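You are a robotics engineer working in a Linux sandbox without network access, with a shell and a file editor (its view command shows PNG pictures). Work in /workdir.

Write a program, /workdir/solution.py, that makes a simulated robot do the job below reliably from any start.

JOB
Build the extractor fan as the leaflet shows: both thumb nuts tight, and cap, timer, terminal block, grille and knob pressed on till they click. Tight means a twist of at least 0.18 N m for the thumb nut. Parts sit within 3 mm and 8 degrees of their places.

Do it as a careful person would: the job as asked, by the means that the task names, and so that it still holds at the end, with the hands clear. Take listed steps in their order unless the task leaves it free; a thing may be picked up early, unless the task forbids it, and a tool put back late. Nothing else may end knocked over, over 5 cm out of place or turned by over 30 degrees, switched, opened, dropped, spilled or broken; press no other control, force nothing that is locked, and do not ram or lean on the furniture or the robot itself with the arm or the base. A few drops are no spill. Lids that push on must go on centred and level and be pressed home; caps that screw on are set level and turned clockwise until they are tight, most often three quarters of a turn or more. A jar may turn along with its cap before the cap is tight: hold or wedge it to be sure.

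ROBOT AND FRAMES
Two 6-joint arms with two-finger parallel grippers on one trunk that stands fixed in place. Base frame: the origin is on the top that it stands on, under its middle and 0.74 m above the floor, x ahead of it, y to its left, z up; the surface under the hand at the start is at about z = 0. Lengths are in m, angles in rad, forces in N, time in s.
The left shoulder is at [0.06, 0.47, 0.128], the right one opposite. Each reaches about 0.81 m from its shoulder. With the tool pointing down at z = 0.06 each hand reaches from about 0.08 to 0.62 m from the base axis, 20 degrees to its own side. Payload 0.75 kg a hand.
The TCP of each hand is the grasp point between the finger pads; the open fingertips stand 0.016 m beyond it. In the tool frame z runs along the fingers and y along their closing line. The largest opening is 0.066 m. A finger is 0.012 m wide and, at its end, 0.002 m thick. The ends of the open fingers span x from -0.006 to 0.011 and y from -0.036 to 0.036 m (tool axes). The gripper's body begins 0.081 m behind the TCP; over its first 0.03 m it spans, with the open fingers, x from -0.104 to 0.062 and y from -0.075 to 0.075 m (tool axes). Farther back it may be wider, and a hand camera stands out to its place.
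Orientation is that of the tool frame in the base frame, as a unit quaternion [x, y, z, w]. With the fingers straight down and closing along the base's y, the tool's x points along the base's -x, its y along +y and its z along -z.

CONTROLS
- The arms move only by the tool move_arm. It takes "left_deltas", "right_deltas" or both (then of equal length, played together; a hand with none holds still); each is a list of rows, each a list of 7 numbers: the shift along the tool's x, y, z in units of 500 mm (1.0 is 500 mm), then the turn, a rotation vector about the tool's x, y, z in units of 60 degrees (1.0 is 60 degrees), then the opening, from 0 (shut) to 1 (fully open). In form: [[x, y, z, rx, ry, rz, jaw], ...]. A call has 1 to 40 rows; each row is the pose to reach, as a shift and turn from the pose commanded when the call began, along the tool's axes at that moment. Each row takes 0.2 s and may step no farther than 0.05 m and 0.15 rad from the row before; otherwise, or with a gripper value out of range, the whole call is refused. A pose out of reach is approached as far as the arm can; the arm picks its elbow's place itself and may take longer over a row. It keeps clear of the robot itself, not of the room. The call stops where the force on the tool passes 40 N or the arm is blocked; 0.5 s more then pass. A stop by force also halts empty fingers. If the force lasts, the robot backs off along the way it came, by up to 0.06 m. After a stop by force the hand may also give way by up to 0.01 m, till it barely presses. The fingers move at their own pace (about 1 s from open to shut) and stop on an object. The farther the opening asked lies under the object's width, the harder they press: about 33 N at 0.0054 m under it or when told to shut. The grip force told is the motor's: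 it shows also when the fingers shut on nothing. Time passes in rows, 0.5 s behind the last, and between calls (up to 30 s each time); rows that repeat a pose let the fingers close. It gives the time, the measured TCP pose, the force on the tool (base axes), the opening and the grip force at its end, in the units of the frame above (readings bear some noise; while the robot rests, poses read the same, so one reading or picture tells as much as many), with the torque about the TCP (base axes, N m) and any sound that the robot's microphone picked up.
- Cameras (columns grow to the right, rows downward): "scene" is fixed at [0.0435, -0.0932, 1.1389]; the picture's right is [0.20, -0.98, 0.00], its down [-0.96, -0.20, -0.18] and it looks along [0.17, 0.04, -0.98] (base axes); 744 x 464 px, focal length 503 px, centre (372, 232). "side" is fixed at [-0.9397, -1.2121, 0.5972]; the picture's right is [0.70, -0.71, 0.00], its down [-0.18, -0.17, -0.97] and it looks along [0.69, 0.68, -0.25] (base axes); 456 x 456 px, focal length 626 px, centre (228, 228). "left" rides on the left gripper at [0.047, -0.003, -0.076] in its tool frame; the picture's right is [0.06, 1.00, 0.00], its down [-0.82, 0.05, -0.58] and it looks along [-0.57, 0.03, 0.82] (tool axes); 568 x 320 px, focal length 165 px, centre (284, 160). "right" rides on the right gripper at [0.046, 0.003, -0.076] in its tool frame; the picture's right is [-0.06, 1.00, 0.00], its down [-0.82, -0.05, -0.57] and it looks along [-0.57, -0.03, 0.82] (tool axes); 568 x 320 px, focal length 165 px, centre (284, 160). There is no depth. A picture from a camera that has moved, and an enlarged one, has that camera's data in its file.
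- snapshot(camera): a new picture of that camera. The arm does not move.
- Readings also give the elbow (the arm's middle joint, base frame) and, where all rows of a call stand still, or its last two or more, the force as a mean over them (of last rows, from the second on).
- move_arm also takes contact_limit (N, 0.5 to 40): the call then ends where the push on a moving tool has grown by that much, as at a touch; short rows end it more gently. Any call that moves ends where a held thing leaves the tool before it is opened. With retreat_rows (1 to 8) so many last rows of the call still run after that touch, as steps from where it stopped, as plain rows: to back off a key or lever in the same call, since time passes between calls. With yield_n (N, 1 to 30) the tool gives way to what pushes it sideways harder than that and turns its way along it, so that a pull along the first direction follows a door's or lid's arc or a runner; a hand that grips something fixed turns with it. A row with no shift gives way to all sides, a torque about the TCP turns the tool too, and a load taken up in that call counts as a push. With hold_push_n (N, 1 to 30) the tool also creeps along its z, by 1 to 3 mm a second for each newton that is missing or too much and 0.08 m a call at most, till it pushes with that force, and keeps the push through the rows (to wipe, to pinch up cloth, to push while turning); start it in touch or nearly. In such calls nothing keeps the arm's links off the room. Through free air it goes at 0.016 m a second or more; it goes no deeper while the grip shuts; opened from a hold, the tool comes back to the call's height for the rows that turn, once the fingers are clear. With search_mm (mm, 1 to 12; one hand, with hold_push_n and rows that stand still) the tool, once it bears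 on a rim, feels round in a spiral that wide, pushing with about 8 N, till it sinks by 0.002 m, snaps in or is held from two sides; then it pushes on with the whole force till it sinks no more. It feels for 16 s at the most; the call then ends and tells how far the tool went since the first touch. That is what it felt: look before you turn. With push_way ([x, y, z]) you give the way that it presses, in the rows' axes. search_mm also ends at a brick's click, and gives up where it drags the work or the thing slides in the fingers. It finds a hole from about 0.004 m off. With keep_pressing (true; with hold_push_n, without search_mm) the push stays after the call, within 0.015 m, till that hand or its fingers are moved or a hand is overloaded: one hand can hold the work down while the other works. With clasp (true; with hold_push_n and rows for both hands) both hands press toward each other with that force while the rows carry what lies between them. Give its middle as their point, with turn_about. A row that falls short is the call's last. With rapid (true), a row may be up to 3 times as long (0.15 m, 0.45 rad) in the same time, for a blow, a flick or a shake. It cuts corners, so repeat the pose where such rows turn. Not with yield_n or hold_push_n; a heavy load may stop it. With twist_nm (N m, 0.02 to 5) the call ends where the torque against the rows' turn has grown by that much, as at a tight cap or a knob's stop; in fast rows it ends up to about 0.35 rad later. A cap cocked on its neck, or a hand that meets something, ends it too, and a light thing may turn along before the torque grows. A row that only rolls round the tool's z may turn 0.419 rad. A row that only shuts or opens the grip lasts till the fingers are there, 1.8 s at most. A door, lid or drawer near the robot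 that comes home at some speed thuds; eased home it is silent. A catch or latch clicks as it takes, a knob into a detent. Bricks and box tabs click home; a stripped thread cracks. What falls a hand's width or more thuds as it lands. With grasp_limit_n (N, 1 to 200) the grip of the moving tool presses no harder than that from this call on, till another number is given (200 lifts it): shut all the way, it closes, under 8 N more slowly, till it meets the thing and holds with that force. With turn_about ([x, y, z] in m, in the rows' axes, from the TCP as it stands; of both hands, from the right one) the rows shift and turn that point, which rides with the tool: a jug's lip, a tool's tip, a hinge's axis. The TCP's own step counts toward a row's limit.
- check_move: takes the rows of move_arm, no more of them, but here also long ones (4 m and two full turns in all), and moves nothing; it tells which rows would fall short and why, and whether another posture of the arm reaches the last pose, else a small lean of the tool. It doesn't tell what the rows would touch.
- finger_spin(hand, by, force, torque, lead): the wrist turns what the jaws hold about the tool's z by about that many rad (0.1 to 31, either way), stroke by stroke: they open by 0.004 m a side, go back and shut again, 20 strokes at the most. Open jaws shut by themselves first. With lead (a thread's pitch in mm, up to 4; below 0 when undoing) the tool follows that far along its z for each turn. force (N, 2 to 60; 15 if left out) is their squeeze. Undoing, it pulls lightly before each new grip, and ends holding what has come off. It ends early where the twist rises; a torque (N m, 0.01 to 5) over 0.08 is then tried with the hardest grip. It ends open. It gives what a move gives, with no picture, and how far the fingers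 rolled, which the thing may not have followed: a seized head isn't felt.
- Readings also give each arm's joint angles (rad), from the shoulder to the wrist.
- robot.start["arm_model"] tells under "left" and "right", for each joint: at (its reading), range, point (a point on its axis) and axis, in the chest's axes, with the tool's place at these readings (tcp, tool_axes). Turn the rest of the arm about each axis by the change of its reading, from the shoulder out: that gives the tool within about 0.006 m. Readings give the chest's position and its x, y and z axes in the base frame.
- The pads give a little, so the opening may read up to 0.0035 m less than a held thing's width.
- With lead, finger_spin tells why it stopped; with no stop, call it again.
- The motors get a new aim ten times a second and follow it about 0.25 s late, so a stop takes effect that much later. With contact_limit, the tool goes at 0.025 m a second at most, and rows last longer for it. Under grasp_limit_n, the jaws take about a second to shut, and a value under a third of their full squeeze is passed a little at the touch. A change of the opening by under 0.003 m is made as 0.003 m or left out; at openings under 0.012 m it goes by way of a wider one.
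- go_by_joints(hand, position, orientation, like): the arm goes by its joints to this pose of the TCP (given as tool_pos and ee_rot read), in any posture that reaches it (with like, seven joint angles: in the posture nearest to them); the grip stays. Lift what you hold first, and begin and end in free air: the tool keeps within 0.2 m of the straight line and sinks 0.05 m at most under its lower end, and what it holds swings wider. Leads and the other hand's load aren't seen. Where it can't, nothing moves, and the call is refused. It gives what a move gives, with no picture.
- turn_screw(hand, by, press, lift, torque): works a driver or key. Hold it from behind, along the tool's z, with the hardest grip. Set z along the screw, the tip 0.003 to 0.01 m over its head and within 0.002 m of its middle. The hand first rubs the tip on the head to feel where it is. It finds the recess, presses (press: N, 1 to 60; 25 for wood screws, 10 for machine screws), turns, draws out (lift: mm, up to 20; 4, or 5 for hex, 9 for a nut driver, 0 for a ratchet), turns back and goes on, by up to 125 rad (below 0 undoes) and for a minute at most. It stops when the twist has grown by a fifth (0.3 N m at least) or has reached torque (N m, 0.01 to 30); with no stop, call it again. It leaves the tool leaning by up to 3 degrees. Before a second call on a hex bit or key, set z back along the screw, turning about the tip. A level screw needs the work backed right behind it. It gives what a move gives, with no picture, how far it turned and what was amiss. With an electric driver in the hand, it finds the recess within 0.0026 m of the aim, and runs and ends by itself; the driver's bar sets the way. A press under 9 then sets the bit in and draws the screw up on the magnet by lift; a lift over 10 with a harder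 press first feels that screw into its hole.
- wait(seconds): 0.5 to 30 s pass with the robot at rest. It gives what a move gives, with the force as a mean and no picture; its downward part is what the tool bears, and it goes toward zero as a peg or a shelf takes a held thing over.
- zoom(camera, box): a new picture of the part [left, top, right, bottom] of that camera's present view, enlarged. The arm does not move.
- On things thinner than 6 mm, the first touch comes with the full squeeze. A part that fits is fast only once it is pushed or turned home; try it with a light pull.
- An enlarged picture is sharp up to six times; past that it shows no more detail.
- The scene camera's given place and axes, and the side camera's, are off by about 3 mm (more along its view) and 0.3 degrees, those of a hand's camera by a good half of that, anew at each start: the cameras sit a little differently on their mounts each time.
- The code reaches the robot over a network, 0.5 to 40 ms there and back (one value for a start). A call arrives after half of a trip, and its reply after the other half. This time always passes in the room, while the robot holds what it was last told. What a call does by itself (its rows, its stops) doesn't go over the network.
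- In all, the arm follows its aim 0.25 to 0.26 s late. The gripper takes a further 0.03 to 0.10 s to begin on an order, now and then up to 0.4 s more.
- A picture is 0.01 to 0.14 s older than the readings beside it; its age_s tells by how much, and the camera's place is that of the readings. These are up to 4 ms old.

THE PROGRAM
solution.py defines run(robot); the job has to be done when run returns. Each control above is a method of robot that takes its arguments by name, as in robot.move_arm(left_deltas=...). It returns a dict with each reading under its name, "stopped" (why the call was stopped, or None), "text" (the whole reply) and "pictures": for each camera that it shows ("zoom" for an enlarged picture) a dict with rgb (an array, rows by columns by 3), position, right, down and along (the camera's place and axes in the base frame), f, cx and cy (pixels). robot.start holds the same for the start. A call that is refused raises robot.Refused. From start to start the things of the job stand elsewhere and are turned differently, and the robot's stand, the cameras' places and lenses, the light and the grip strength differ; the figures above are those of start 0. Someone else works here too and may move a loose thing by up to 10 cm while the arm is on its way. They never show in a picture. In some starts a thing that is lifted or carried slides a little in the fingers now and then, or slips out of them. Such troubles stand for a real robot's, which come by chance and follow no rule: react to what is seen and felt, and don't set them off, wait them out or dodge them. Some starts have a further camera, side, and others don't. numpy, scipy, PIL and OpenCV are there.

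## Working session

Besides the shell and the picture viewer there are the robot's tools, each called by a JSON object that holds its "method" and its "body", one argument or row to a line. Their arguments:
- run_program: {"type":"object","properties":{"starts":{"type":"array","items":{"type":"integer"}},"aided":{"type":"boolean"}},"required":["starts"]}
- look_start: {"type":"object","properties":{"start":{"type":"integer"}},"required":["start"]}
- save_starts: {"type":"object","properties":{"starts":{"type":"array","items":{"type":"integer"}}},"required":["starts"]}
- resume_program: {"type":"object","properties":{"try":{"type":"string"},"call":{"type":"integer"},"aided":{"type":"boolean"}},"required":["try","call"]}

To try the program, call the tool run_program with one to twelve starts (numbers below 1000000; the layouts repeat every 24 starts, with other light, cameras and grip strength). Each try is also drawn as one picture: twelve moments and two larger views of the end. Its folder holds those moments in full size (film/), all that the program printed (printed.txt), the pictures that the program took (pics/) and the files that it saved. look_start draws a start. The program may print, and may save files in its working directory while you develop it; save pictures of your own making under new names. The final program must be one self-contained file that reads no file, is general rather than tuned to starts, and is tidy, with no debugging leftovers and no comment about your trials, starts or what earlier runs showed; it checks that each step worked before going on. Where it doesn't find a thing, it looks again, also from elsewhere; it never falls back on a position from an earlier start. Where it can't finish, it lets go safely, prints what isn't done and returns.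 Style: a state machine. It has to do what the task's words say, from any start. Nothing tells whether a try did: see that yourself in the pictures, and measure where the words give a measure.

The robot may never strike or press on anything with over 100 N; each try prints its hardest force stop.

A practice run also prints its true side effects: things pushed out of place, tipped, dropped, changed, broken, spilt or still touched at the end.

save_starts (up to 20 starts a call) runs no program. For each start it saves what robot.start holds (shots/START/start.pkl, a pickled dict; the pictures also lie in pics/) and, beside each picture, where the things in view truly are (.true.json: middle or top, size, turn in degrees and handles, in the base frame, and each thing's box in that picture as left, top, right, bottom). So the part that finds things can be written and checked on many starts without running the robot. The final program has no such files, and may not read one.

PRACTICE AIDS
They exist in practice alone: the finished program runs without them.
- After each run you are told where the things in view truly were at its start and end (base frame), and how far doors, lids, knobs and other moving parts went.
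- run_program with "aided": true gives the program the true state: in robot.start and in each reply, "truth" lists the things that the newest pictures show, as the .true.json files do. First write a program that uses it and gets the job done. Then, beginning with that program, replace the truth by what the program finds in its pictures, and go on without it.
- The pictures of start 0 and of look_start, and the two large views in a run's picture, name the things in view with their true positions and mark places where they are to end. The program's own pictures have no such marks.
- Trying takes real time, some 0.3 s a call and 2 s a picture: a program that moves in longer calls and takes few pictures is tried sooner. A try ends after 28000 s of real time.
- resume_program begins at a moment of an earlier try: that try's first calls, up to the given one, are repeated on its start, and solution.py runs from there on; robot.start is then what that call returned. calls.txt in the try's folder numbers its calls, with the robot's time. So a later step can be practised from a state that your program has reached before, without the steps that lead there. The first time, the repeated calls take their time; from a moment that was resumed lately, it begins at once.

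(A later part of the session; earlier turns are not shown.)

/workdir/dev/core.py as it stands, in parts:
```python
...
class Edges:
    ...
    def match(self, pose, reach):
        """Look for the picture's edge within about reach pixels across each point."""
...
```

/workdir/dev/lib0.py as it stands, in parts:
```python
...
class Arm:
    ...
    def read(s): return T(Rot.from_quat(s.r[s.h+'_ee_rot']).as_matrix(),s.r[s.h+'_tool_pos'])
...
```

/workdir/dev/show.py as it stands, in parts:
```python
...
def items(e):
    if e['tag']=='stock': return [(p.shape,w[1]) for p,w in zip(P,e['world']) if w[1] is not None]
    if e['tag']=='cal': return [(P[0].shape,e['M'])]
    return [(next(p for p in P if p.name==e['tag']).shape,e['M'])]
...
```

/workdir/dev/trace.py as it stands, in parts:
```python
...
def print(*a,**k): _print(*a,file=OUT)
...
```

```bash
cd /workdir; cat src/b_vision.py src/c_shapes.py; cat dev/t21.py; cat dev/st.py dev/t37.py
```

```text
# ---------------------------------------------------------------- fitting shapes to pictures

ANY = (np.nan,) * 3     # the colour of a surface that mirrors its surroundings


class View:
    """A picture and the pose of its camera."""

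    def __init__(self, picture):
        self.rgb = picture['rgb']
        self.focal = picture['f']
        self.centre = np.array([picture['cx'], picture['cy']])
        axes = np.array([picture['right'], picture['down'], picture['along']]).T
        self.told = frame(Rotation.from_matrix(axes).as_matrix(), picture['position'])
        self.pose = self.told
        self.size = np.array(self.rgb.shape[1::-1])
        self.clear = np.ones(self.rgb.shape[:2], np.uint8)
        self.blurs = {}

    def blurred(self, sigma):
        if sigma not in self.blurs:
            self.blurs[sigma] = cv2.GaussianBlur(self.rgb.astype('f4'), (0, 0), sigma)
        return self.blurs[sigma]

    def project(self, points):
        local = (np.asarray(points) - self.pose[:3, 3]) @ self.pose[:3, :3]
        return self.focal * local[..., :2] / np.maximum(local[..., 2:], MM) + self.centre

    def rays(self, pixels):
        flat = (np.asarray(pixels, float) - self.centre) / self.focal
        return np.concatenate([flat, np.ones_like(flat[..., :1])], -1) @ self.pose[:3, :3].T

    def at_height(self, pixels, height):
        rays, eye = self.rays(pixels), self.pose[:3, 3]
        return eye + rays * (height - eye[2]) / rays[..., 2:]

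    def sample(self, pixels, sigma):
        grid = (pixels.reshape(len(pixels), -1, 2) - .5).astype('f4')
        values = cv2.remap(self.blurred(sigma), grid, None, cv2.INTER_LINEAR,
                           borderMode=cv2.BORDER_REPLICATE)
        return values.reshape(pixels.shape[:-1] + (3,))

    def shows(self, pixels):
        cell = np.floor(pixels).astype(int)
        good = ((cell > 2) & (cell < self.size - 3)).all(1)
        good[good] = self.clear[cell[good, 1], cell[good, 0]] > 0
        return good

    def cover(self, points, margin=0):
        """Mark the convex hull of these points as hidden."""
        hull = cv2.convexHull(np.clip(self.project(points), -2e4, 2e4).astype('i4'))
        cv2.fillConvexPoly(self.clear, hull, 0)
        if margin:
            cv2.polylines(self.clear, [hull], True, 0, 2 * margin)


class Shape:
    """A solid made of boxes and turned profiles (given in mm), with points along its edges."""

    def __init__(self, spacing=1.):
        self.spacing = spacing
        self.boxes, self.cones = np.zeros((0, 11)), np.zeros((0, 10))
        self.points, self.tangents, self.soft = np.zeros((0, 3)), np.zeros((0, 3)), np.zeros(0, bool)

    def steps(self, length):
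        count = max(2, int(length / self.spacing))
        return (np.arange(count) + .5) / count

    def add_edge(self, points, tangents, soft=False):
        self.points = np.vstack([self.points, points * MM])
        self.soft = np.r_[self.soft, [soft] * len(points)]
        self.tangents = np.vstack([self.tangents, np.broadcast_to(tangents, points.shape)])

    def line(self, a, b):
        self.add_edge(a + self.steps(norm(b - a))[:, None] * (b - a), (b - a) / norm(b - a))

    def circle(self, x, y, radius, z, soft):
        angle = self.steps(2 * np.pi * radius) * 2 * np.pi
        c, s = np.cos(angle), np.sin(angle)
        self.add_edge(np.c_[x + radius * c, y + radius * s, z + 0 * c], np.c_[-s, c, 0 * c], soft)

    def box(self, x, y, dx, dy, z0, z1, colour, yaw=0., edges='top foot sides'):
        """edges may name: top, ridge (the long edges of the top), foot, sides."""
        sizes = np.array([x, y, (z0 + z1) / 2, dx / 2, dy / 2, (z1 - z0) / 2]) * MM
        self.boxes = np.vstack([self.boxes, [*sizes, np.cos(yaw), np.sin(yaw), *colour]])
        corners = [turn_z(yaw) @ [a * dx / 2, b * dy / 2, 0] + [x, y, 0]
                   for a, b in ((1, 1), (-1, 1), (-1, -1), (1, -1))]
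        for k, (a, b) in enumerate(zip(corners, corners[1:] + corners)):
            if 'top' in edges or 'ridge' in edges and k % 2 == (dx < dy):
                self.line(a + z1 * UP, b + z1 * UP)
            if 'foot' in edges:
                self.line(a + z0 * UP, b + z0 * UP)
            if 'sides' in edges:
                self.line(a + z0 * UP, a + z1 * UP)
        return self

    def lathe(self, profile, colour, x=0., y=0., soft=(), outlined=True):
        """profile: (radius, z[, colour from here on]), from the outer foot up and inward.

        soft lists the corners of the profile that show only where they form the contour."""
        for a, b in zip(profile, profile[1:]):
            colour = a[2] if len(a) > 2 else colour
            sizes = np.array([x, y, *a[:2], *b[:2]]) * MM
            self.cones = np.vstack([self.cones, [*sizes, outlined, *colour]])
        for k, (radius, z, *_) in enumerate(profile):
            if outlined and radius > 0:
                self.circle(x, y, radius, z, k in soft)
        return self

    def outline(self, eye):
        """Edge points and tangents, with the contours of the round sides as seen from eye."""
        points, tangents = [self.points], [self.tangents]
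        for x, y, r0, z0, r1, z1, outlined in self.cones[:, :7]:
            if not outlined or z1 - z0 < 2 * MM:
                continue
            slope = (r1 - r0) / (z1 - z0)
            cosine = (r0 + slope * (eye[2] - z0)) / np.hypot(eye[0] - x, eye[1] - y)
            if abs(cosine) > .98:
                continue
            t = self.steps((z1 - z0) / MM)
            for sign in (-1, 1):
                angle = np.arctan2(eye[1] - y, eye[0] - x) + sign * np.arccos(cosine)
                c, s, radius = np.cos(angle), np.sin(angle), r0 + t * (r1 - r0)
                points.append(np.c_[x + radius * c, y + radius * s, z0 + t * (z1 - z0)])
                tangents.append(np.tile([slope * c, slope * s, 1], (len(t), 1)))
        return np.vstack(points), np.vstack(tangents)

    def distance(self, points):
        """How far each point is from the solid."""
        offset = points[:, None] - self.boxes[:, :3]
        x, y, z, c, s = *offset.transpose(2, 0, 1), *self.boxes[:, 6:8].T
        beyond = np.abs(np.stack([c * x + s * y, c * y - s * x, z], -1)) - self.boxes[:, 3:6]
        x, y, r0, z0, r1, z1 = self.cones[:, :6].T
        radius = np.hypot(points[:, :1] - x, points[:, 1:2] - y)
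        aside = np.maximum(np.minimum(r0, r1) - radius, radius - np.maximum(r0, r1))
        above = points[:, 2:] - np.maximum(z0, z1)
        return np.c_[norm(np.maximum(beyond, 0), axis=2),
                     np.hypot(np.maximum(aside, 0), np.maximum(above, 0))].min(1)

    def cast(self, eye, rays):
        """Depth, normal and colour of the first surface that each ray meets."""
        depth = np.full(len(rays), np.inf)
        normal, colour = np.zeros((len(rays), 3)), np.full((len(rays), 3), np.nan)
        with np.errstate(divide='ignore', invalid='ignore'):
            for solids, hit in ((self.boxes, hit_boxes), (self.cones, hit_cones)):
                if len(solids):
                    new_depth, new_normal, which = hit(solids, eye, rays)
                    nearer = new_depth < depth
                    depth[nearer], normal[nearer] = new_depth[nearer], new_normal[nearer]
                    colour[nearer] = solids[which[nearer], -3:]
        return depth, normal, colour


class Squashed:
    """A shape pressed thinner along one axis."""

    def __init__(self, shape, axis, ratio):
        self.shape, self.points, self.soft = shape, shape.points, shape.soft
        self.squash = np.eye(3) - (1 - ratio) * np.outer(axis, axis)

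    def outline(self, eye):
        return [vectors @ self.squash for vectors in self.shape.outline(eye @ inv(self.squash))]

    def cast(self, eye, rays):
        return self.shape.cast(eye @ inv(self.squash), rays @ inv(self.squash))


def hit_boxes(boxes, eye, rays):
    c, s = boxes[:, 6], boxes[:, 7]
    x, y, z = (eye - boxes[:, :3]).T
    dx, dy, dz = rays.T[..., None]
    start = np.array([c * x + s * y, c * y - s * x, z])[:, None]
    way = np.array([c * dx + s * dy, c * dy - s * dx, dz + 0 * c])
    middle, half = -start / way, boxes[:, 3:6].T[:, None] / np.abs(way)
    near = middle - half
    depth = near.max(0)
    depth[~((depth < (middle + half).min(0)) & (depth > 0))] = np.inf
    i, which = np.arange(len(rays)), depth.argmin(1)
    face = near[:, i, which].argmax(0)
    nx, ny, nz = np.eye(3)[face].T * -np.sign(way[face, i, which])
    c, s = c[which], s[which]
    return depth[i, which], np.c_[c * nx - s * ny, s * nx + c * ny, nz], which


def hit_cones(cones, eye, rays):
    x, y, r0, z0, r1, z1 = cones[:, :6].T
    x, y = eye[0] - x, eye[1] - y
    dx, dy, dz = rays.T[..., None]
    flat = np.abs(z1 - z0) < 1e-7
    slope = np.where(flat, 0, (r1 - r0) / (z1 - z0))
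    r = r0 + slope * (eye[2] - z0)
    a, b = dx * dx + dy * dy - (slope * dz) ** 2, x * dx + y * dy - r * slope * dz
    root = np.sqrt(b * b - a * (x * x + y * y - r * r))
    depth = np.where(flat, (z0 - eye[2]) / dz, (-b - np.sign(z1 - z0) * root) / a)
    x, y, z = x + depth * dx, y + depth * dy, eye[2] + depth * dz
    r = np.hypot(x, y)
    within = np.where(flat, (r - r0) * (r - r1), (z - z0) * (z - z1)) <= 0
    depth = np.where(within & (depth > 0), depth, np.inf)
    i, which = np.arange(len(rays)), depth.argmin(1)
    length = np.hypot(r1 - r0, z1 - z0)
    outward = ((z1 - z0) / length)[which] / r[i, which]
    normal = np.c_[x[i, which] * outward, y[i, which] * outward, ((r0 - r1) / length)[which]]
    return depth[i, which], normal, which


class Edges:
    """The edge points of a shape that a view shows, and the change of colour expected across them."""

    def __init__(self, view, shape, pose, others=(), limit=1400):
        self.view = view
        eye = apply(inv(pose), view.pose[:3, 3])
        self.points, self.tangents = shape.outline(eye)
        self.index = np.arange(len(self.points))
        self.steps = np.zeros_like(self.points)
        ahead = (apply(pose, self.points) - view.pose[:3, 3]) @ view.pose[:3, 2]
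        seen = np.flatnonzero(view.shows(view.project(apply(pose, self.points))) & (ahead > .01))
        if len(seen) > limit:
            seen = seen[np.linspace(0, len(seen) - 1, limit).astype(int)]
        self.keep(seen)
        if not len(seen):
            return
        ahead = ahead[seen]
        pixels, along, across = self.drawn(pose)
        beside = np.vstack([pixels + 1.2 * across, pixels - 1.2 * across])
        depth, normal, colour = shape.cast(eye, view.rays(beside) @ pose[:3, :3])
        colour *= .55 + .45 * np.clip(normal @ pose[2, :3], -.3, 1)[:, None]
        depth, step = depth.reshape(2, -1), colour[:len(seen)] - colour[len(seen):]
        slack = .5 * MM + 8 * ahead / view.focal
        with np.errstate(invalid='ignore', divide='ignore'):
            contour = ~(np.abs(depth[0] - depth[1]) < 2 * slack)
            faint = norm(step, axis=1) < 12
            self.steps = step / norm(step, axis=1)[:, None]
        self.steps[faint] = np.nan
        curved = self.index >= len(shape.points)
        soft = np.r_[shape.soft, True][np.where(curved, -1, self.index)]
        good = (np.abs(depth.min(0) - ahead) < slack + 7 * MM * curved) & (contour | ~(faint | soft))
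        beside = np.vstack([pixels + 3 * across, pixels - 3 * across])
        for other, place in others:
            depth = other.cast(apply(inv(place), view.pose[:3, 3]), view.rays(beside) @ place[:3, :3])[0]
            good &= depth.reshape(2, -1).min(0) > ahead - MM
        self.keep(good)

    def __len__(self):
        return len(self.points)

    def keep(self, which):
        self.points, self.tangents = self.points[which], self.tangents[which]
        self.steps, self.index = self.steps[which], self.index[which]

    def drawn(self, pose):
        """Pixels, with the directions along and across the edge."""
        pixels = self.view.project(apply(pose, self.points))
        along = self.view.project(apply(pose, self.points + .1 * MM * self.tangents)) - pixels
        along /= norm(along, axis=1)[:, None] + 1e-12
        return pixels, along, along[:, ::-1] * [1, -1]

    def contrast(self, a, b):
        """How well the colours on the two sides (point, place, rgb) agree with an edge."""
        expected = ((a - b) * np.nan_to_num(self.steps)[:, None]).sum(-1)
        value = np.where(np.isnan(self.steps[:, :1]), .8 * norm(a - b, axis=-1), expected)
        return np.maximum(value, 0) / ((a + b).mean(-1) / 2 + 60)

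    def match(self, pose, reach):
        """Look for the picture's edge within about reach pixels across each point."""
        pixels, along, self.across = self.drawn(pose)
        cell = max(1, round(reach / 6))
        count = int(np.ceil(reach / cell)) + 2
        offsets = np.arange(-count, count + 1) * float(cell)
        line = pixels[:, None] + offsets[:, None] * self.across[:, None]
        colour = sum(self.view.sample(line + k * along[:, None], .7 * cell) for k in (-2, 0, 2)) / 3
        value, offsets = self.contrast(colour[:, 2:], colour[:, :-2]), offsets[2:-2]
        before, peak, after = value[:, :-2], value[:, 1:-1], value[:, 2:]
        merit = (peak > before) * (peak >= after) * peak / (peak + .15) * np.exp(-.75 * (offsets / reach) ** 2)
        i, j = np.arange(len(self)), merit.argmax(1)
        before, peak, after = before[i, j], peak[i, j], after[i, j]
        fine = np.clip(.5 * (before - after) / np.minimum(before - 2 * peak + after, -1e-9), -.5, .5)
        self.found = pixels + (offsets[j] + cell * fine)[:, None] * self.across
        self.washed_out = colour.min((1, 2)) > 240
        self.weight = (merit[i, j] > 0) * peak ** 2 / (peak ** 2 + .06 ** 2)

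    def misfit(self, pose):
        """Distances to the matched edges in pixels, and how they depend on a change of pose."""
        view, world = self.view, apply(pose, self.points)
        local = apply(inv(view.pose), world)
        slope = np.c_[self.across, -(self.across * local[:, :2]).sum(1) / local[:, 2]]
        slope = slope * (view.focal / local[:, 2:]) @ view.pose[:3, :3].T
        distance = ((self.found - view.project(world)) * self.across).sum(1)
        return distance, np.c_[slope, np.cross(world - pose[:3, 3], slope)]


def fit(views, shape, pose, spread, reaches=(10, 6, 4, 2.5, 2.5), others=(), prior=None, tolerance=1.6):
    """Pull a shape onto the pictures' edges; spread is the doubt about each part of the prior pose,
    or a matrix whose columns are the changes that it may have undergone.

    Returns the pose, the share of its edges that were found, and its covariance."""
    prior = pose if prior is None else prior
    changes = np.diag(spread) if np.ndim(spread) == 1 else spread
    stiffness = inv(changes @ changes.T)
    drawn_at = None
    for reach in reaches:
        if drawn_at is None or np.abs(between(drawn_at, pose) * [1, 1, 1, .05, .05, .05]).max() > MM:
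            edges = [e for e in (Edges(view, shape, pose, others) for view in views) if len(e)]
            drawn_at = pose
        if sum(map(len, edges)) < 12:
            return prior, 0., inv(stiffness)
        for edge in edges:
            edge.match(pose, reach)
        strength = np.concatenate([edge.weight for edge in edges])
        for width in (.6, .35, .35, .35):
            distance, slope = (np.concatenate(x) for x in zip(*(edge.misfit(pose) for edge in edges)))
            agree = strength / (1 + (distance / (reach * width)) ** 2) ** 2
            weight = agree * min(1, 60 / max(agree.sum(), 1)) / max(1, reach / 4) ** 2
            normal = slope.T @ (slope * weight[:, None]) + stiffness
            pull = slope.T @ (weight * distance) + stiffness @ between(pose, prior)
            pose = moved(pose, np.linalg.solve(normal, pull))
    found = (strength / (1 + (distance / tolerance) ** 4)).sum()
    return pose, found / sum(len(edge) - .7 * edge.washed_out.sum() for edge in edges), inv(normal)


def best_shift(view, shape, pose, reach, others=()):
    """Slide the shape's edges over the picture; returns the best score and its shift in pixels."""
    edges = Edges(view, shape, pose, others, 300)
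    if len(edges) < 10:
        return 0., np.zeros(2)
    pixels, _, across = edges.drawn(pose)
    cell = max(1.5, reach / 14)
    ticks = np.arange(-int(reach / cell), int(reach / cell) + 1) * cell
    shifts = np.stack(np.meshgrid(ticks, ticks), -1).reshape(-1, 2)
    sides = [view.sample((pixels + sign * cell * across)[:, None] + shifts, round(.7 * cell, 1))
             for sign in (1, -1)]
    value = edges.contrast(*sides)
    score = (value / (value + .12)).mean(0)
    return score.max(), shifts[score.argmax()]


def shifted_in(view, pose, shift):
    """The pose swung about the camera, so that it moves by shift in the picture."""
    pixel = np.clip(view.project(pose[:3, 3]), 0, view.size)
    a, b = view.rays(pixel), view.rays(pixel + shift)
    swing, eye = turn(np.cross(a, b) / norm(a) / norm(b)), view.pose[:3, 3]
    return frame(swing, eye - swing @ eye) @ pose


# ---------------------------------------------------------------- the parts (sizes in mm)

GREY, FLOOR, DARK = (165, 165, 162), (135, 135, 132), (55, 55, 55)
BLUE, ORANGE, WHITE = (45, 95, 200), (225, 115, 35), (240, 238, 228)
RED, TEAL, BRASS, FOAM, HOLE = (205, 45, 40), (50, 150, 135), (200, 150, 40), (90, 130, 205), (5, 5, 5)
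AXIS = (-24, 0)
STUDS = ((82, -62), (-82, 62))
KNOB_SHAFT = (52, 36.2)


def plate_shape():
    shape = Shape(2).box(0, 0, 198.4, 158.6, 4.5, 6, FLOOR)
    shape.box(7, -58, 53.3, 21.4, 6, 6.4, (70, 70, 70), edges='top')
    shape.lathe([(24.75, 6), (24.75, 13.1), (21.4, 13.1), (21.4, 6)], GREY, *AXIS)
    shape.lathe([(14.3, 6), (14.3, 16.2), (11.4, 16.2), (11.4, 6)], DARK, 66, -2)
    scroll = [turn_z((18 * k - 10) * DEG)[:2, 0] * (52.45 + k) + AXIS for k in range(16)]
    for a, b in zip(scroll, scroll[1:]):
        shape.box(*(a + b) / 2, norm(b - a) + .4, 2.9, 6, 44.5, GREY, np.arctan2(*(b - a)[::-1]), 'ridge')
    for stud in STUDS:
        post = [(5.9, 6), (5.9, 64.1), (2.95, 64.1, ANY), (2.95, 79.2), (2, 80.2), (0, 80.2)]
        shape.lathe(post, GREY, *stud, soft=(2, 3))
    for sign in (1, -1):
        shape.box(0, sign * 73.3, 120, 2.2, 6, 13.3, GREY).box(sign * 93.3, 0, 2.2, 90, 6, 13.3, GREY)
        for y, dx, dy, colour in ((43, 26.7, 40.7, BLUE), (-33, 24.7, 16.7, ORANGE)):
            shape.box(66 + sign * (dx + 3.1) / 2, y, 3.1, dy + 6.2, 6, 14.1, colour)
            shape.box(66, y + sign * (dy + 3.1) / 2, dx + 6.2, 3.1, 6, 14.1, colour)
    return shape


def hood_shape():
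    shape = Shape(1.5).box(0, 0, 200, 160, 0, 62, WHITE)
    shape.box(52, 24, 35.5, 84, 62, 76, WHITE, edges='top foot')
    shape.lathe([(33.25, 62), (33.25, 69), (29.6, 69), (29.6, 62)], WHITE, *AXIS)
    shape.lathe([(25.3, 62.05), (0, 62.05)], DARK, *AXIS)
    for yaw in (0, np.pi / 2):
        shape.box(*AXIS, 50.6, 3.8, 59, 62.1, WHITE, yaw, 'ridge')
    for stud in STUDS:
        shape.lathe([(3.85, 62.05), (0, 62.05)], DARK, *stud)
    return shape.lathe([(2.9, 76), (2.9, 84.3), (2.2, 85), (0, 85)], GREY, *KNOB_SHAFT, soft=(1,))


def motor_shape():
    shape = Shape(.7).lathe([(21, 0), (21, 13.4, (80, 60, 20)), (21, 16)], ANY)
    shape.lathe([(21, 16), (21, 20.9, GREY), (20, 22)], ANY, outlined=False)
    top = [(20, 22), (7, 22, BRASS), (7, 24), (3, 24, ANY), (3, 50), (1.9, 51), (0, 51)]
    return shape.lathe(top, (215, 210, 200))


def impeller_shape():
    return Shape(.7).lathe([(46, 2), (12.9, 2), (12.9, 18.5), (3.1, 18.5, HOLE), (3.1, 0)], DARK, soft=(1,))


def cap_shape():
    profile = [(10, 0), (10, 10.9, RED), (9.2, 12), (7.1, 12.9), (3.8, 13.6), (0, 13.8)]
    return Shape(.5).lathe(profile, (130, 25, 20), soft=(2, 3, 4))


def capacitor_shape():
    sleeve = (190, 190, 175)
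    profile = [(11, 0), (11, 28.4, (30, 30, 30)), (11, 30, sleeve), (11, 37.4, WHITE), (0, 37.4)]
    return Shape(.5).lathe(profile, sleeve)


def terminal_shape():
    return Shape(.6).box(0, 0, 23.6, 15.6, .2, 27.8, ORANGE)


def timer_shape():
    return Shape(.7).box(0, 0, 25.6, 39.5, .2, 31.8, BLUE)


def add_nut(shape, x=0., y=0., z=0.):
    profile = [(13.5, 4.5), (13.5, 14.5), (13, 15, (75, 75, 72)), (3.27, 15, HOLE), (3.27, 4.5)]
    return shape.lathe([(radius, z + height, *colour) for radius, height, *colour in profile], (40, 40, 40), x, y)


def pad_shape():
    return Shape(1).lathe([(28.6, 0), (28.6, 18), (0, 18)], FOAM)


def knob_shape():
    return Shape(.5).lathe([(11, 0), (11, 13), (10, 14), (0, 14)], TEAL)


def grille_shape():
    rings = [(radius, 20.75, (DARK, WHITE)[k % 2]) for k, radius in enumerate((33.65, 29.6, 25.6, 21.7, 17.6))]
    boss = [(14.5, 20.75, WHITE), (14.5, 33.2), (13, 35.5), (0, 35.5)]
    return Shape(.8).lathe([(37.9, 0), (37.9, 20.75)] + rings + boss, WHITE, soft=(7,))


def tray_shape(length, colour):
    shape = Shape(3).box(0, 0, length - 4, 246, 0, 4, colour, edges='')
    for sign in (1, -1):
        shape.box(sign * (length / 2 - 2), 0, 4, 250, 0, 12, colour, edges='ridge')
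        shape.box(0, sign * 123, length, 4, 0, 12, colour, edges='ridge')
    return shape


# finder on the saved starts
import sys,json,time; sys.path[:0]=['/workdir/dev']
from core import *
class R0:
    class Refused(Exception): pass
NAMES={'back plate':'fan back plate','motor':'fan motor','cap':'spinner cap','timer':'timer module','hood':'fan hood','knob':'timer knob','grille':'round grille','green tray':'green parts tray','blue tray':'blue parts tray'}
import core
_s=core.search; SC={}
def search(view,part,*a,**k):
    r=_s(view,part,*a,**k); SC[id(part)]=r; return r
core.search=search
for s in map(int,sys.argv[1:]):
    r=R0(); r.start=pickle.load(open(f'/workdir/shots/{s}/start.pkl','rb')); B=Bench(r); t0=time.time()
    T=json.load(open(f'/workdir/shots/{s}/pics/000_scene.true.json')); T=T if isinstance(T,list) else T['things']
    B.take_stock(B.scene); out=f'{s:2d} {time.time()-t0:.0f}s'
    for p in B.parts+B.trays:
        tt=[t for t in T if t['name']==NAMES.get(p.name,p.name)]
        if not tt: out+=f' {p.name[:4]}:-'; continue
        def err(pose): return min(norm(apply(pose,p.size*UP/2)[:2]-t['centre'][:2]) for t in tt)
        good=max([sc for sc,pose in SC.get(id(p),[]) if err(pose)<.018],default=0); bad=max([sc for sc,pose in SC.get(id(p),[]) if err(pose)>=.018],default=0)
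        out+=f" {p.name[:4]}:{good*100:.0f}"+(f'/{bad*100:.0f}' if bad>.08 else '')+('' if p.known and err(p.pose)<.018 else '!!')
    print(out,flush=True)
import sys; sys.path[:0]=['/workdir/dev']
from show import *
import solution, builtins; print=builtins.print
class R0:
    class Refused(Exception): pass
def job(run,call,state=None):
    d=sorted(glob.glob(f'/workdir/runs/{run}*'))[0]; S,st=pickle.load(open(d+'/states.pkl','rb'))
    c=[s for s in S if s[0]==call and state in(None,s[1])][0]
    r=R0(); r.start=st; r.n=0; r.last={}; J=Job(r); restore(J,pickle.loads(c[2])); solution.JOB=J; return J
# collect measure_load candidates for all logged views
import sys; sys.path[:0]=['/workdir/dev']
import core, pickle, glob, cv2, re, numpy as np
from core import *
def unpack(d):
    v=unview(dict(d)); v.rgb=cv2.imdecode(d['rgb'],1); v.clear=cv2.imdecode(d['clear'],0); return v
class A: pass
C=[]; _f=core.fit
def f2(*a,**k):
    r=_f(*a,**k); C.append((r[0],r[1],len(Edges(a[0][0],a[1],r[0])))); return r
core.fit=f2; OUT={}
for d in sorted(sum((glob.glob(f'runs/{a}*') for a in sys.argv[2:]),[])):
    L=pickle.load(open(d+'/log.pkl','rb')); P=fan_parts(); n=0; op={}; o=0
    for l in open(d+'/trace.txt'):
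        w=l.split()
        if w[:1]==['grip']: o=float(w[1])
        if w[:1]==['load']: op[int(w[1])]=o
    for i,e in enumerate(L):
        if 'load' not in e or i not in op: continue
        p=P[e['i']]; a=A(); a.pose=e['load']; a.opening=op[i]; v=unpack(e['view']); a.look=lambda *x:v
        p.put(e['before'],a); C.clear()
        try: Bench.measure_load(None,a,p)
        except Trouble: pass
        T=a.pose[:3,:3].T; pads=apply(a.pose,PADS)
        f=lambda M:mm(np.r_[T@(apply(M@inv(e['before']),pads)-pads),T@between(e['before'],M)[3:]])
        OUT[d[5:],i,p.name]=[(s,n,f(M),between(e['before'],M)[2]) for M,s,n in C]
pickle.dump(OUT,open(sys.argv[1],'wb'))
```

```bash
cd /workdir; grep -n -E "capacitor|find|stock|rec" runs/036_start51/trace.txt | sed -n 1,80p; cat dev/trace.py
```

```text
2:    stock 0 []
7:    stock 9 []
19:    stock 14 []
24:    stock 23 []
26:    rec 24 motor 1 [('0.90', 'c0.88', [-0.0, -0.0, 1.0])] [-1.1 -1.6  1.4]
46:    stock 33 []
48:    rec 34 impeller 1 [('0.89', 'c0.92', [-0.0, -0.0, 1.0])] [ 0.4 -0.3  0.3]
53:[101] recover impeller t=189
55:    stock 36 [('impeller', [373.0, 449.0])]
57:    rec 37 impeller 1 [('0.85', 'c0.84', [0.0, -0.0, 1.0])] [ 0.3 -0.2  0.9]
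77:    stock 46 []
79:    rec 47 cap 1 [('0.96', 'c0.82', [0.0, -0.0, 1.0])] [ 0.2 -0.5  0.5]
101:    stock 56 []
103:    rec 57 terminal block 1 [('0.87', 'c0.73', [-0.0, 1.0, 0.0]), ('0.65', 'c0.68', [-1.0, 0.0, 0.0]), ('0.63', 'c0.69', [0.0, 0.0, 1.0])] [-0.2  0.4 -0.1]
104:[162] find_top terminal block t=271
118:    rec 63 terminal block 1 [('0.86', 'c0.90', [-0.0, -0.0, 1.0]), ('0.69', 'c0.90', [-1.0, -0.0, -0.0]), ('0.48', 'c0.89', [-0.0, 1.0, 0.0])] [ 0.3 -0.4 -0.4]
119:[189] find_top terminal block t=321
152:[237] survey capacitor t=378
153:    stock 77 []
154:[240] inspect capacitor t=384
155:    rec 78 capacitor 1 [('0.27', 'c0.86', [-0.0, -0.0, 1.0])] [-0.7 -3.  -0.8]
156:capacitor: it is not where it was seen
157:[242] recover capacitor t=389
158:[242] survey capacitor t=389
159:    stock 79 []
160:[244] inspect capacitor t=394
161:    rec 80 capacitor 1 [('0.32', 'c0.96', [-0.0, 1.0, -0.0]), ('0.22', 'c0.17', [-0.0, -0.0, 1.0])] [ 8.6  2.6 -3. ]
162:    rec 81 capacitor 2 [('0.31', 'c0.84', [-0.0, 1.0, -0.0]), ('0.18', 'c0.60', [-0.0, 0.0, 1.0])] [ 9.   3.2 -3.5]
163:capacitor: it is not where it was seen
164:[248] recover capacitor t=406
165:[248] survey capacitor t=406
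166:    stock 82 []
167:[250] inspect capacitor t=413
168:    rec 83 capacitor 1 [('0.53', 'c0.52', [-0.0, 1.0, -0.0]), ('0.28', 'c0.27', [-0.0, -0.0, 1.0])] [-10.5 -10.7   7.2]
169:[252] plan capacitor t=419
170:capacitor: there is no way to take it
171:[252] recover capacitor t=419
172:[252] survey capacitor t=419
173:    stock 84 []
174:[254] inspect capacitor t=425
175:    rec 85 capacitor 1 [('0.27', 'c0.26', [-0.0, -0.0, 1.0])] [10.4  7.8  0.3]
176:capacitor: it is not where it was seen
177:[256] recover capacitor t=430
178:[256] survey capacitor t=430
179:    stock 86 []
180:[258] inspect capacitor t=435
181:    rec 87 capacitor 1 [('0.84', 'c0.76', [-0.0, 0.0, 1.0]), ('0.27', 'c0.75', [0.0, 1.0, -0.0])] [-0.1  0.9 -2.1]
182:[260] plan capacitor t=441
183:[260] pick capacitor t=441
184:    see 88 capacitor 0.71 [-0.1  0.1  2.8  0.  -0.  -0. ]
187:    load 89 capacitor 0.78 (0.77) [-0.2  0.3  0.7  0.  -0.   0. ]
188:[269] mount capacitor t=453
189:    load 90 capacitor 0.96 (0.97) [-0.7  0.1  2.9  0.  -0.   0. ]
192:    load 93 capacitor 0.97 (0.98) [ 0.  -0.2 -0.4 -0.  -0.  -0. ]
196:[284] check capacitor t=472
198:    see 95 capacitor 0.99 [-0.2 -0.3  1.4  0.3  0.4 -0. ]
199:capacitor: in place
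201:    stock 96 []
203:    rec 97 timer 1 [('0.93', 'c0.65', [-0.0, 1.0, 0.0]), ('0.93', 'c0.65', [-1.0, 0.0, 0.0]), ('0.67', 'c0.62', [-0.0, 0.0, 1.0])] [-4.7  1.6 21.1]
204:    rec 98 timer 2 [('0.89', 'c0.66', [-1.0, 0.0, -0.0]), ('0.55', 'c0.68', [-0.0, -0.0, 1.0]), ('0.38', 'c0.47', [0.0, 1.0, 0.0])] [ 0.2 -0.2  0.2]
205:[293] find_top timer t=487
219:    rec 104 timer 1 [('0.94', 'c0.69', [-0.0, 0.0, 1.0]), ('0.80', 'c0.72', [-0.0, 1.0, 0.0]), ('0.60', 'c0.70', [-1.0, -0.0, 0.0])] [-0.9 -0.7  0.4]
220:    rec 105 timer 2 [('0.93', 'c0.87', [-0.0, 0.0, 1.0]), ('0.62', 'c0.89', [-0.0, 1.0, -0.0]), ('0.52', 'c0.85', [-1.0, 0.0, -0.0])] [-1.  -0.7  0.1]
221:[323] find_top timer t=544
244:    stock 115 []
246:    rec 116 hood 1 [('0.79', 'c0.46', [-0.0, 0.0, 1.0])] [-1.1 -2.   5.4]
268:    stock 125 []
270:    rec 126 thumb nut 1 [('0.82', 'c0.97', [-0.0, -0.0, 1.0])] [-0.9  0.6  1.1]
329:    stock 153 [('thumb nut', None)]
331:    rec 154 thumb nut 1 [('0.86', 'c0.97', [-0.0, -0.0, 1.0])] [-1.1  0.1  1.3]
344:    rec 159 thumb nut 1 [('0.82', 'c0.97', [0.0, 0.0, 1.0])] [-0.1 -0.9  1.8]
407:    stock 188 [('thumb nut', None), ('thumb nut', None)]
409:    rec 189 filter pad 1 [('0.63', 'c0.88', [-0.0, 0.0, 1.0])] [-0.3 -1.  -2.8]
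422:    rec 194 filter pad 1 [('0.92', 'c0.93', [-0.0, 0.0, 1.0])] [0.1 0.7 0. ]
441:    stock 203 [('thumb nut', None), ('thumb nut', None)]
443:    rec 204 knob 1 [('0.86', 'c0.86', [0.0, 0.0, 1.0])] [-0.  -0.5  0.8]
466:    stock 213 [('thumb nut', None), ('thumb nut', None)]
468:    rec 214 grille 1 [('0.91', 'c0.95', [-0.0, -0.0, 1.0])] [ 0.2 -0.4  0.9]


# ---- tracing, checkpoints
import traceback, io
RESUME=None
MAXCALLS,MAXTIME,T0=1700,4200,time.time()
class Proxy:
    def __init__(self,robot,n=0): self._r=robot; self.n=n; self.start=robot.start; self.Refused=robot.Refused; self.last=robot.start
    def __getattr__(self,k):
        f=getattr(self._r,k)
        def g(**kw):
            self.n+=1
            if self.n>MAXCALLS or time.time()-T0>MAXTIME: print('CAPPED'); raise SystemExit
            r=f(**kw)
            if k not in('snapshot','zoom'):
                self.last=r
                extra=[l for l in r['text'].split('\n') if l and not l.startswith(('left_','right_','t:','chest','stops so far','left joints allow','right joints allow'))]
                if extra: print('    !',self.n,extra)
            return r
        return g
def wrap(cls,name):
    def deco(h):
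        f=getattr(cls,name); setattr(cls,name,lambda *a,**k:h(f,*a,**k))
    return deco
_fit=fit; LAST=[]
def fit(views,shape,pose,*a,**k):
    r=_fit(views,shape,pose,*a,**k); LAST.append((views[0],r[0],r[1])); return r
def pack(view):
    d={k:v for k,v in view.__dict__.items() if k!='blurs'}; d['pose']=d['pose'].copy(); d['clear']=cv2.imencode('.png',d['clear'])[1] if d['clear'].ndim==2 and d['clear'].shape[1]>1 else d['clear']; d['rgb']=None if d['rgb'] is None else cv2.imencode('.jpg',d['rgb'],[1,97])[1]; return d
def unpack(d):
    v=unview(dict(d)); v.rgb=cv2.imdecode(d['rgb'],1); v.clear=cv2.imdecode(d['clear'],0); return v
def world(J): return [(p.name,p.pose.copy() if p.known else None,'arm' if isinstance(p.host,Arm) else p.host and p.host.name) for p in J.parts+J.trays]
@wrap(Bench,'measure')
def _(f,J,arm,part,doubt,view=None):
    p0=part; part=J.face_of(part); before=part.pose.copy(); LAST.clear()
    try: f(J,arm,p0,doubt,view)
    finally:
        print('    see',len(LOG),part.name,' '.join('%.2f'%l[2] for l in LAST),mm(between(before,part.pose)))
        LOG.append(dict(tag=part.name,view=pack(LAST[0][0]),M=part.pose.copy(),before=before,world=world(J),doubt=doubt,i=J.parts.index(part)))
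@wrap(Bench,'measure_load')
def _(f,J,arm,part):
    before=part.pose.copy(); LAST.clear()
    try: f(J,arm,part)
    finally:
        c=between(before,part.pose); T=arm.pose[:3,:3].T; pads=apply(arm.pose,PADS)
        print('    load',len(LOG),part.name,'%.2f (%.2f)'%(LAST[-1][2],max(l[2] for l in LAST[:-1])),mm(np.r_[T@(apply(part.pose@inv(before),pads)-pads),T@c[3:]]))
        LOG.append(dict(tag=part.name,view=pack(LAST[0][0]),M=part.pose.copy(),before=before,world=world(J),load=arm.pose,i=J.parts.index(part)))
@wrap(Bench,'identify')
def _(f,J,views,part,guesses=()):
    before=part.pose.copy(); w=world(J); r=f(J,views,part,guesses); fits=r[0]
    print('    rec',len(LOG),part.name,len(views),[('%.2f'%s,'c%.2f'%colour_match(views[-1],part,p),p[2,:3].round(1).tolist()) for s,p in fits],mm(apply(fits[0][1],part.size*UP/2)-part.middle) if fits else '')
    LOG.append(dict(tag=part.name,view=pack(views[-1]),M=fits[0][1] if fits else before,before=before,world=w,rec=J.floor_of(part),i=J.parts.index(part)))
    return r
@wrap(Bench,'find')
def _(f,J,view,part):
    r=f(J,view,part)
    if hasattr(view,'tool'):
        print('    find',len(LOG),part.name,r and mm(part.middle)); LOG.append(dict(tag='stock',view=pack(view),world=world(J)))
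    return r
MOVES=[]
@wrap(Arm,'send')
def _(f,A,aims,**k):
    d=dict(side=A.side,n=A.robot.n,aim0=A.aim.copy(),q0=A.joints.copy(),aims=np.array(aims),by=sys._getframe(2).f_code.co_name,up=sys._getframe(3).f_code.co_name,held=JOB.todo and JOB.part.host is A and JOB.part.name)
    try: f(A,aims,**k)
    finally: d.update(q1=A.joints.copy(),F=A.reply[A.side+'_contact_force'],T=A.reply[A.side+'_torque']); MOVES.append(d)
@wrap(Arm,'creep')
def _(f,A,pose,*a):
    f(A,pose,*a); MOVES[-1].update(goal=A.joints_for(pose),err=between(pose,A.pose)); CREEPS.append('%.1f'%(norm(between(pose,A.pose)[:2])/MM))
CREEPS=[]
@wrap(Bench,'take_stock')
def _(f,J,view):
    w=world(J); d=pack(view); f(J,view); w2=world(J)
    print('    stock',len(LOG),[(n,None if b is None else mm(b[:2,3]).round().tolist()) for (n,a,_),(_,b,_) in zip(w,w2) if b is None or a is not None and np.abs(a-b).max()>1e-6]); LOG.append(dict(tag='stock',view=d,world=w2,was=w))
@wrap(Arm,'calibrate')
def _(f,A,s,*a):
    r=f(A,s,*a); LOG.append(dict(tag='cal',view=pack(LAST[-1][0]),M=LAST[-1][1],score=LAST[-1][2],sight=s[-1],side=A.side))
    if len(s)>=7: print('    cal',r[1].round(1),mm(between(a[0],r[0])))
    return r
def rel(A):
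    p=JOB.part
    if p.host is A and p.on and JOB.spot is None: return mm(np.r_[(p.pose[:3,3]-apply(p.on.pose,p.seat))])
    return ''
@wrap(Arm,'settle')
def _(f,A,pose,*a):
    CREEPS.clear(); r=f(A,pose,*a); print('    settle',' '.join(CREEPS),mm(between(pose,A.pose))); return r
@wrap(Arm,'push')
def _(f,A,d,F):
    p=A.pose; f(A,d,F); print('    push %.1f %g'%(d/MM,F),mm(between(p,A.pose)),rel(A),A.reply[A.side+'_contact_force'])
@wrap(Arm,'twist')
def _(f,A,a):
    r=f(A,a); OUT.write(' %.2f'%r); return r
@wrap(Arm,'regain_aim')
def _(f,A):
    f(A); print('    regain',((A.joints-A.aim-A.sag(A.joints))*1e3).round(1))
@wrap(Arm,'grip')
def _(f,A,o,*a):
    f(A,o,*a)
    if o==0: print('    grip',A.opening,A.reply[A.side+'_finger_force'])
def snapshot(J):
    idx=lambda x:None if x is None else x.side if isinstance(x,Arm) else J.parts.index(x)
    return dict(arms=[{k:getattr(a,k) for k in('flaws','jaw','aim','heading','astray','mount','reply','told','joints','opening','sounds','shunned','barred')}|{'reply':{k:v for k,v in a.reply.items() if k not in('pictures','truth')},'wide':pack(a.wide)|{'rgb':None}} for a in J.arms],
      parts=[(idx(p.host),p.local,p.ruled_out,p.fast,p.upset) for p in J.parts+J.trays],todo=[idx(p) for p in J.todo],cal=[a.side for a in J.calibrated],arm=J.arm.side,eye=J.eye.side,scene=pack(J.scene)|{'rgb':None},
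      rest={k:v for k,v in J.__dict__.items() if isinstance(v,(int,float,bool,str,np.ndarray,type(None)))})
def restore(J,S):
    get=lambda x:None if x is None else getattr(J,x) if isinstance(x,str) else J.parts[x]
    for a,d in zip(J.arms,S['arms']): a.__dict__.update(d); a.wide=unview(d['wide'])
    for p,(h,l,r,*x) in zip(J.parts+J.trays,S['parts']): p.host,p.local,p.ruled_out,p.fast,p.upset=get(h),l,r,bool(x and x[0]),bool(x[1:] and x[1])
    J.todo=[get(i) for i in S['todo']]; J.calibrated=[get(s) for s in S['cal']]; J.arm=get(S['arm']); J.eye=get(S.get('eye',S['arm'])); J.scene=unview(S['scene']); J.__dict__.update(S['rest'])
    for n in J.nuts:
        if n not in J.todo: J.merge_into_hood(n)
    if J.held_width is None: J.held_width=J.arm.opening
STATES=[]
def _state(name):
    @wrap(Job,name)
    def _(f,J):
        print('[%d] %s %s t=%d'%(J.robot.n,name,J.todo[0].name if J.todo else '',J.robot.last.get('t',0))); STATES.append((J.robot.n,name,pickle.dumps(snapshot(J))))
        return f(J)
for _n in 'survey learn_left learn_right place_plate inspect find_top plan pick relay mount steady tighten press check recover finish sweep give_up'.split():
    if hasattr(Job,_n): _state(_n)
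def run(robot):
    global JOB
    try:
        if RESUME:
            n,name,S,start=pickle.loads(RESUME); px=Proxy(robot,n); px.start=start; JOB=Job(px); restore(JOB,pickle.loads(S)); JOB.run(getattr(JOB,name))
        else:
            JOB=Job(Proxy(robot)); JOB.run(JOB.survey)
    except SystemExit: pass
    except Exception: traceback.print_exc(file=sys.stdout)
    finally:
        save(); pickle.dump(MOVES,open('moves.pkl','wb')); st=dict(JOB.robot.start); st['pictures']={k:{**v,'rgb':v['rgb']*0} for k,v in st['pictures'].items()}; pickle.dump((STATES,st),open('states.pkl','wb'))
        import builtins; open('trace.txt','w').write(OUT.getvalue()); builtins.print('\n'.join(l for l in OUT.getvalue().split('\n') if not l.startswith((' ','[')) and 'in place' not in l)[-700:],'left:',[p.name for p in JOB.todo])
import sys
OUT=io.StringIO()
_print=print
def print(*a,**k): _print(*a,file=OUT)
traceback.print_exc=lambda file=None:OUT.write(traceback.format_exc()+'CRASH\n')
```

```bash
cd /workdir; awk '/mount motor/{c++} c==1' runs/036_start37/trace.txt | sed -n 1,75p
```

```text
[79] mount motor t=169
    load 27 motor 0.83 (0.83) [ 0.7 -0.  -1.1  0.  -0.1 -0. ]
    see 28 back plate 0.86 [ 0.5  0.3 -0.1  0.   0.   0. ]
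    see 29 back plate 0.82 [-0.2 -0.2  0.3 -0.   0.  -0. ]
    load 30 motor 0.80 (0.85) [ 0.   0.1 -0.8  0.  -0.1 -0. ]
    settle 0.8 0.8 1.4 0.1 [-0.1 -0.1 -1.7  0.1  0.1  0.4]
    push 4.3 2 [ 0.7 -0.6 -1.7 -0.4 -0.3 -0. ] [ 0.7 -0.9  6.2] [-0.1, -0.5, 10.5]
    see 31 back plate 0.82 [ 0.2  0.2 -0.3 -0.  -0.   0.1]
    load 32 motor 0.76 (0.84) [-0.   0.3  0.2 -0.1 -0.3  0. ]
    settle 1.8 0.2 [ 0.2 -0.1  0.3  0.   0.   0.3]
    push 6.3 2 [ 0.1  0.3 -4.7 -0.2 -0.1 -0.1] [0.3 0.1 5.2] [-4.6, 6.4, 8.7]
    see 33 back plate 0.81 [-0.4  0.5  0.5 -0.  -0.   0.1]
    load 34 motor 0.74 (0.83) [ 1.  -0.2 -1.5 -0.  -0.1 -0. ]
    settle 0.7 0.2 [-0.2 -0.1  0.7 -0.1 -0.1 -0.2]
    push 6.7 2 [-0.2 -0.2 -4.2 -0.1 -0.1 -0.1] [-0.3  0.5  6.1] [0.6, -1.2, 11.9]
    see 35 back plate 0.81 [-0.1 -0.1 -0.3 -0.  -0.   0. ]
    load 36 motor 0.77 (0.83) [ 1.1 -0.1 -1.4  0.1  0.  -0. ]
    settle 1.3 1.1 0.3 [-0.1  0.3 -0.3 -0.1  0.  -0.2]
    push 5.7 2 [ 0.   0.3 -0.3 -0.4 -0.2  0.1] [-0.   0.5  8.9] [-1.2, 3.5, 11.7]
    see 37 back plate 0.81 [ 0.3 -0.2  0.3 -0.  -0.  -0. ]
    load 38 motor 0.78 (0.81) [-0.5  0.1 -0.1  0.1 -0.1 -0. ]
    settle 1.2 0.9 0.8 1.1 0.6 [-0.6  0.2 -0.6  0.1  0.2  0.1]
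    push 5.4 2 [ 0.1 -0.3 -0.5 -0.2 -0.   0.2] [ 0.3 -0.1  8.5] [-0.2, -1.1, 14.4]
    see 39 back plate 0.82 [-0.3  0.2 -0.2  0.  -0.   0. ]
    load 40 motor 0.84 (0.83) [ 0.9 -0.4 -0.3 -0.  -0.1  0. ]
    settle 1.9 0.3 [-0.  -0.3  0.2 -0.1  0.1  0.2]
    push 6.2 2 [ 0.6  0.8 -1.1 -0.2 -0.1  0. ] [-0.2  0.4  8.7] [-3.7, 6.6, 14.3]
    see 41 back plate 0.81 [ 0.1 -0.1 -0.2 -0.   0.  -0. ]
    load 42 motor 0.86 (0.86) [-0.2  0.   0.1 -0.  -0.1 -0. ]
    settle 1.8 0.8 0.6 [-0.2 -0.5  0.2 -0.1 -0.1 -0.3]
    push 6.2 2 [ 0.6 -0.2 -0.4 -0.2 -0.1 -0.2] [ 0.5 -1.6  9.4] [-1.8, 3.6, 15.5]
    see 43 back plate 0.82 [ 0.1 -0.2  0.2 -0.   0.   0. ]
    load 44 motor 0.77 (0.86) [-0.5  0.3 -0.4  0.1 -0.1 -0. ]
    settle 1.1 1.5 0.3 [ 0.3 -0.2 -0.5 -0.2  0.   0.1]
    push 5.5 2 [ 0.  -0.  -0.2 -0.1  0.1  0. ] [ 0.2 -0.3  8.9] [0.3, 2.1, 15.5]
motor: it does not go in
[140] recover motor t=233
    load 45 motor 0.82 (0.92) [-1.8 -0.1  2.2 -0.  -8.2 -0.1]
    settle 1.0 1.1 [ 0.3 -1.   1.4 -0.1 -0.3 -0. ]
    push 3.4 1.5 [-0.1 -0.1 -2.8  0.   0.  -0. ] [122.2 179.4  -1.1] [1.9, -0.9, 8.7]
[151] survey motor t=249
    stock 46 []
[153] inspect motor t=253
    rec 47 motor 1 [('0.93', 'c0.93', [0.0, -0.0, 1.0]), ('0.31', 'c0.92', [0.0, 1.0, 0.0])] [-0.1 -0.   1.8]
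[155] plan motor t=257
[155] pick motor t=257
    see 48 motor 0.93 [ 0.4  0.  -1.7 -0.1  0.  -0. ]
    settle 1.3 0.3 [ 0.   0.3  0.7 -0.1  0.2 -0. ]
    grip 0.0406 32.7
    load 49 motor 0.86 (0.86) [-0.2 -0.   0.  -0.1 -0.1 -0. ]
```

```bash
cd /workdir; python - <<'P'
import glob,re,collections
D=collections.defaultdict(list)
for d in sorted(glob.glob('runs/02[6-9]*')+glob.glob('runs/03*')):
    try: L=open(d+'/trace.txt').read().split('\n')
    except: continue
    for k,l in enumerate(L):
        m=re.match(r"\s+rec (\d+) ([a-z ]+) (\d) \[\('([\d.]+)', 'c([\d.]+)', \[(.*?)\]",l)
        if m and not L[k+1].strip().startswith('rec'):
            D[m[2]].append((float(m[4]),float(m[5]),d[5:],m[1],abs(float(m[6].split(',')[2]))>.5,'NOT' if 'not where' in L[k+1] else ''))
for n,v in D.items():
    v.sort(); print(n,len(v),[x for x in v[:9] if x[0]<.72])
P
```

```text
motor 53 [(0.67, 0.88, '034_start41', '39', True, '')]
impeller 49 []
cap 47 []
terminal block 111 []
capacitor 67 [(0.24, 0.72, '032_start1', '140', False, 'NOT'), (0.27, 0.26, '036_start51', '85', True, 'NOT'), (0.27, 0.86, '036_start51', '78', True, 'NOT'), (0.31, 0.84, '036_start51', '81', False, 'NOT'), (0.37, 0.94, '032_start1', '137', True, 'NOT'), (0.41, 0.96, '032_start1', '116', True, ''), (0.43, 0.96, '032_start1', '113', True, ''), (0.45, 0.97, '032_start1', '125', True, ''), (0.46, 0.69, '032_start1', '131', True, '')]
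timer 76 []
hood 66 [(0.61, 0.66, '031_start0', '106', True, '')]
thumb nut 192 []
filter pad 87 [(0.57, 0.91, '029_start10', '182', True, ''), (0.57, 0.91, '034_start43', '214', True, ''), (0.6, 0.95, '032_start7', '206', True, ''), (0.61, 0.9, '031_start0', '181', True, ''), (0.61, 0.9, '036_start37', '208', True, ''), (0.61, 0.91, '034_start41', '235', True, ''), (0.62, 0.97, '034_start30', '179', True, ''), (0.63, 0.86, '036_start35', '188', True, ''), (0.63, 0.88, '036_start51', '189', True, '')]
knob 39 []
grille 39 []
```

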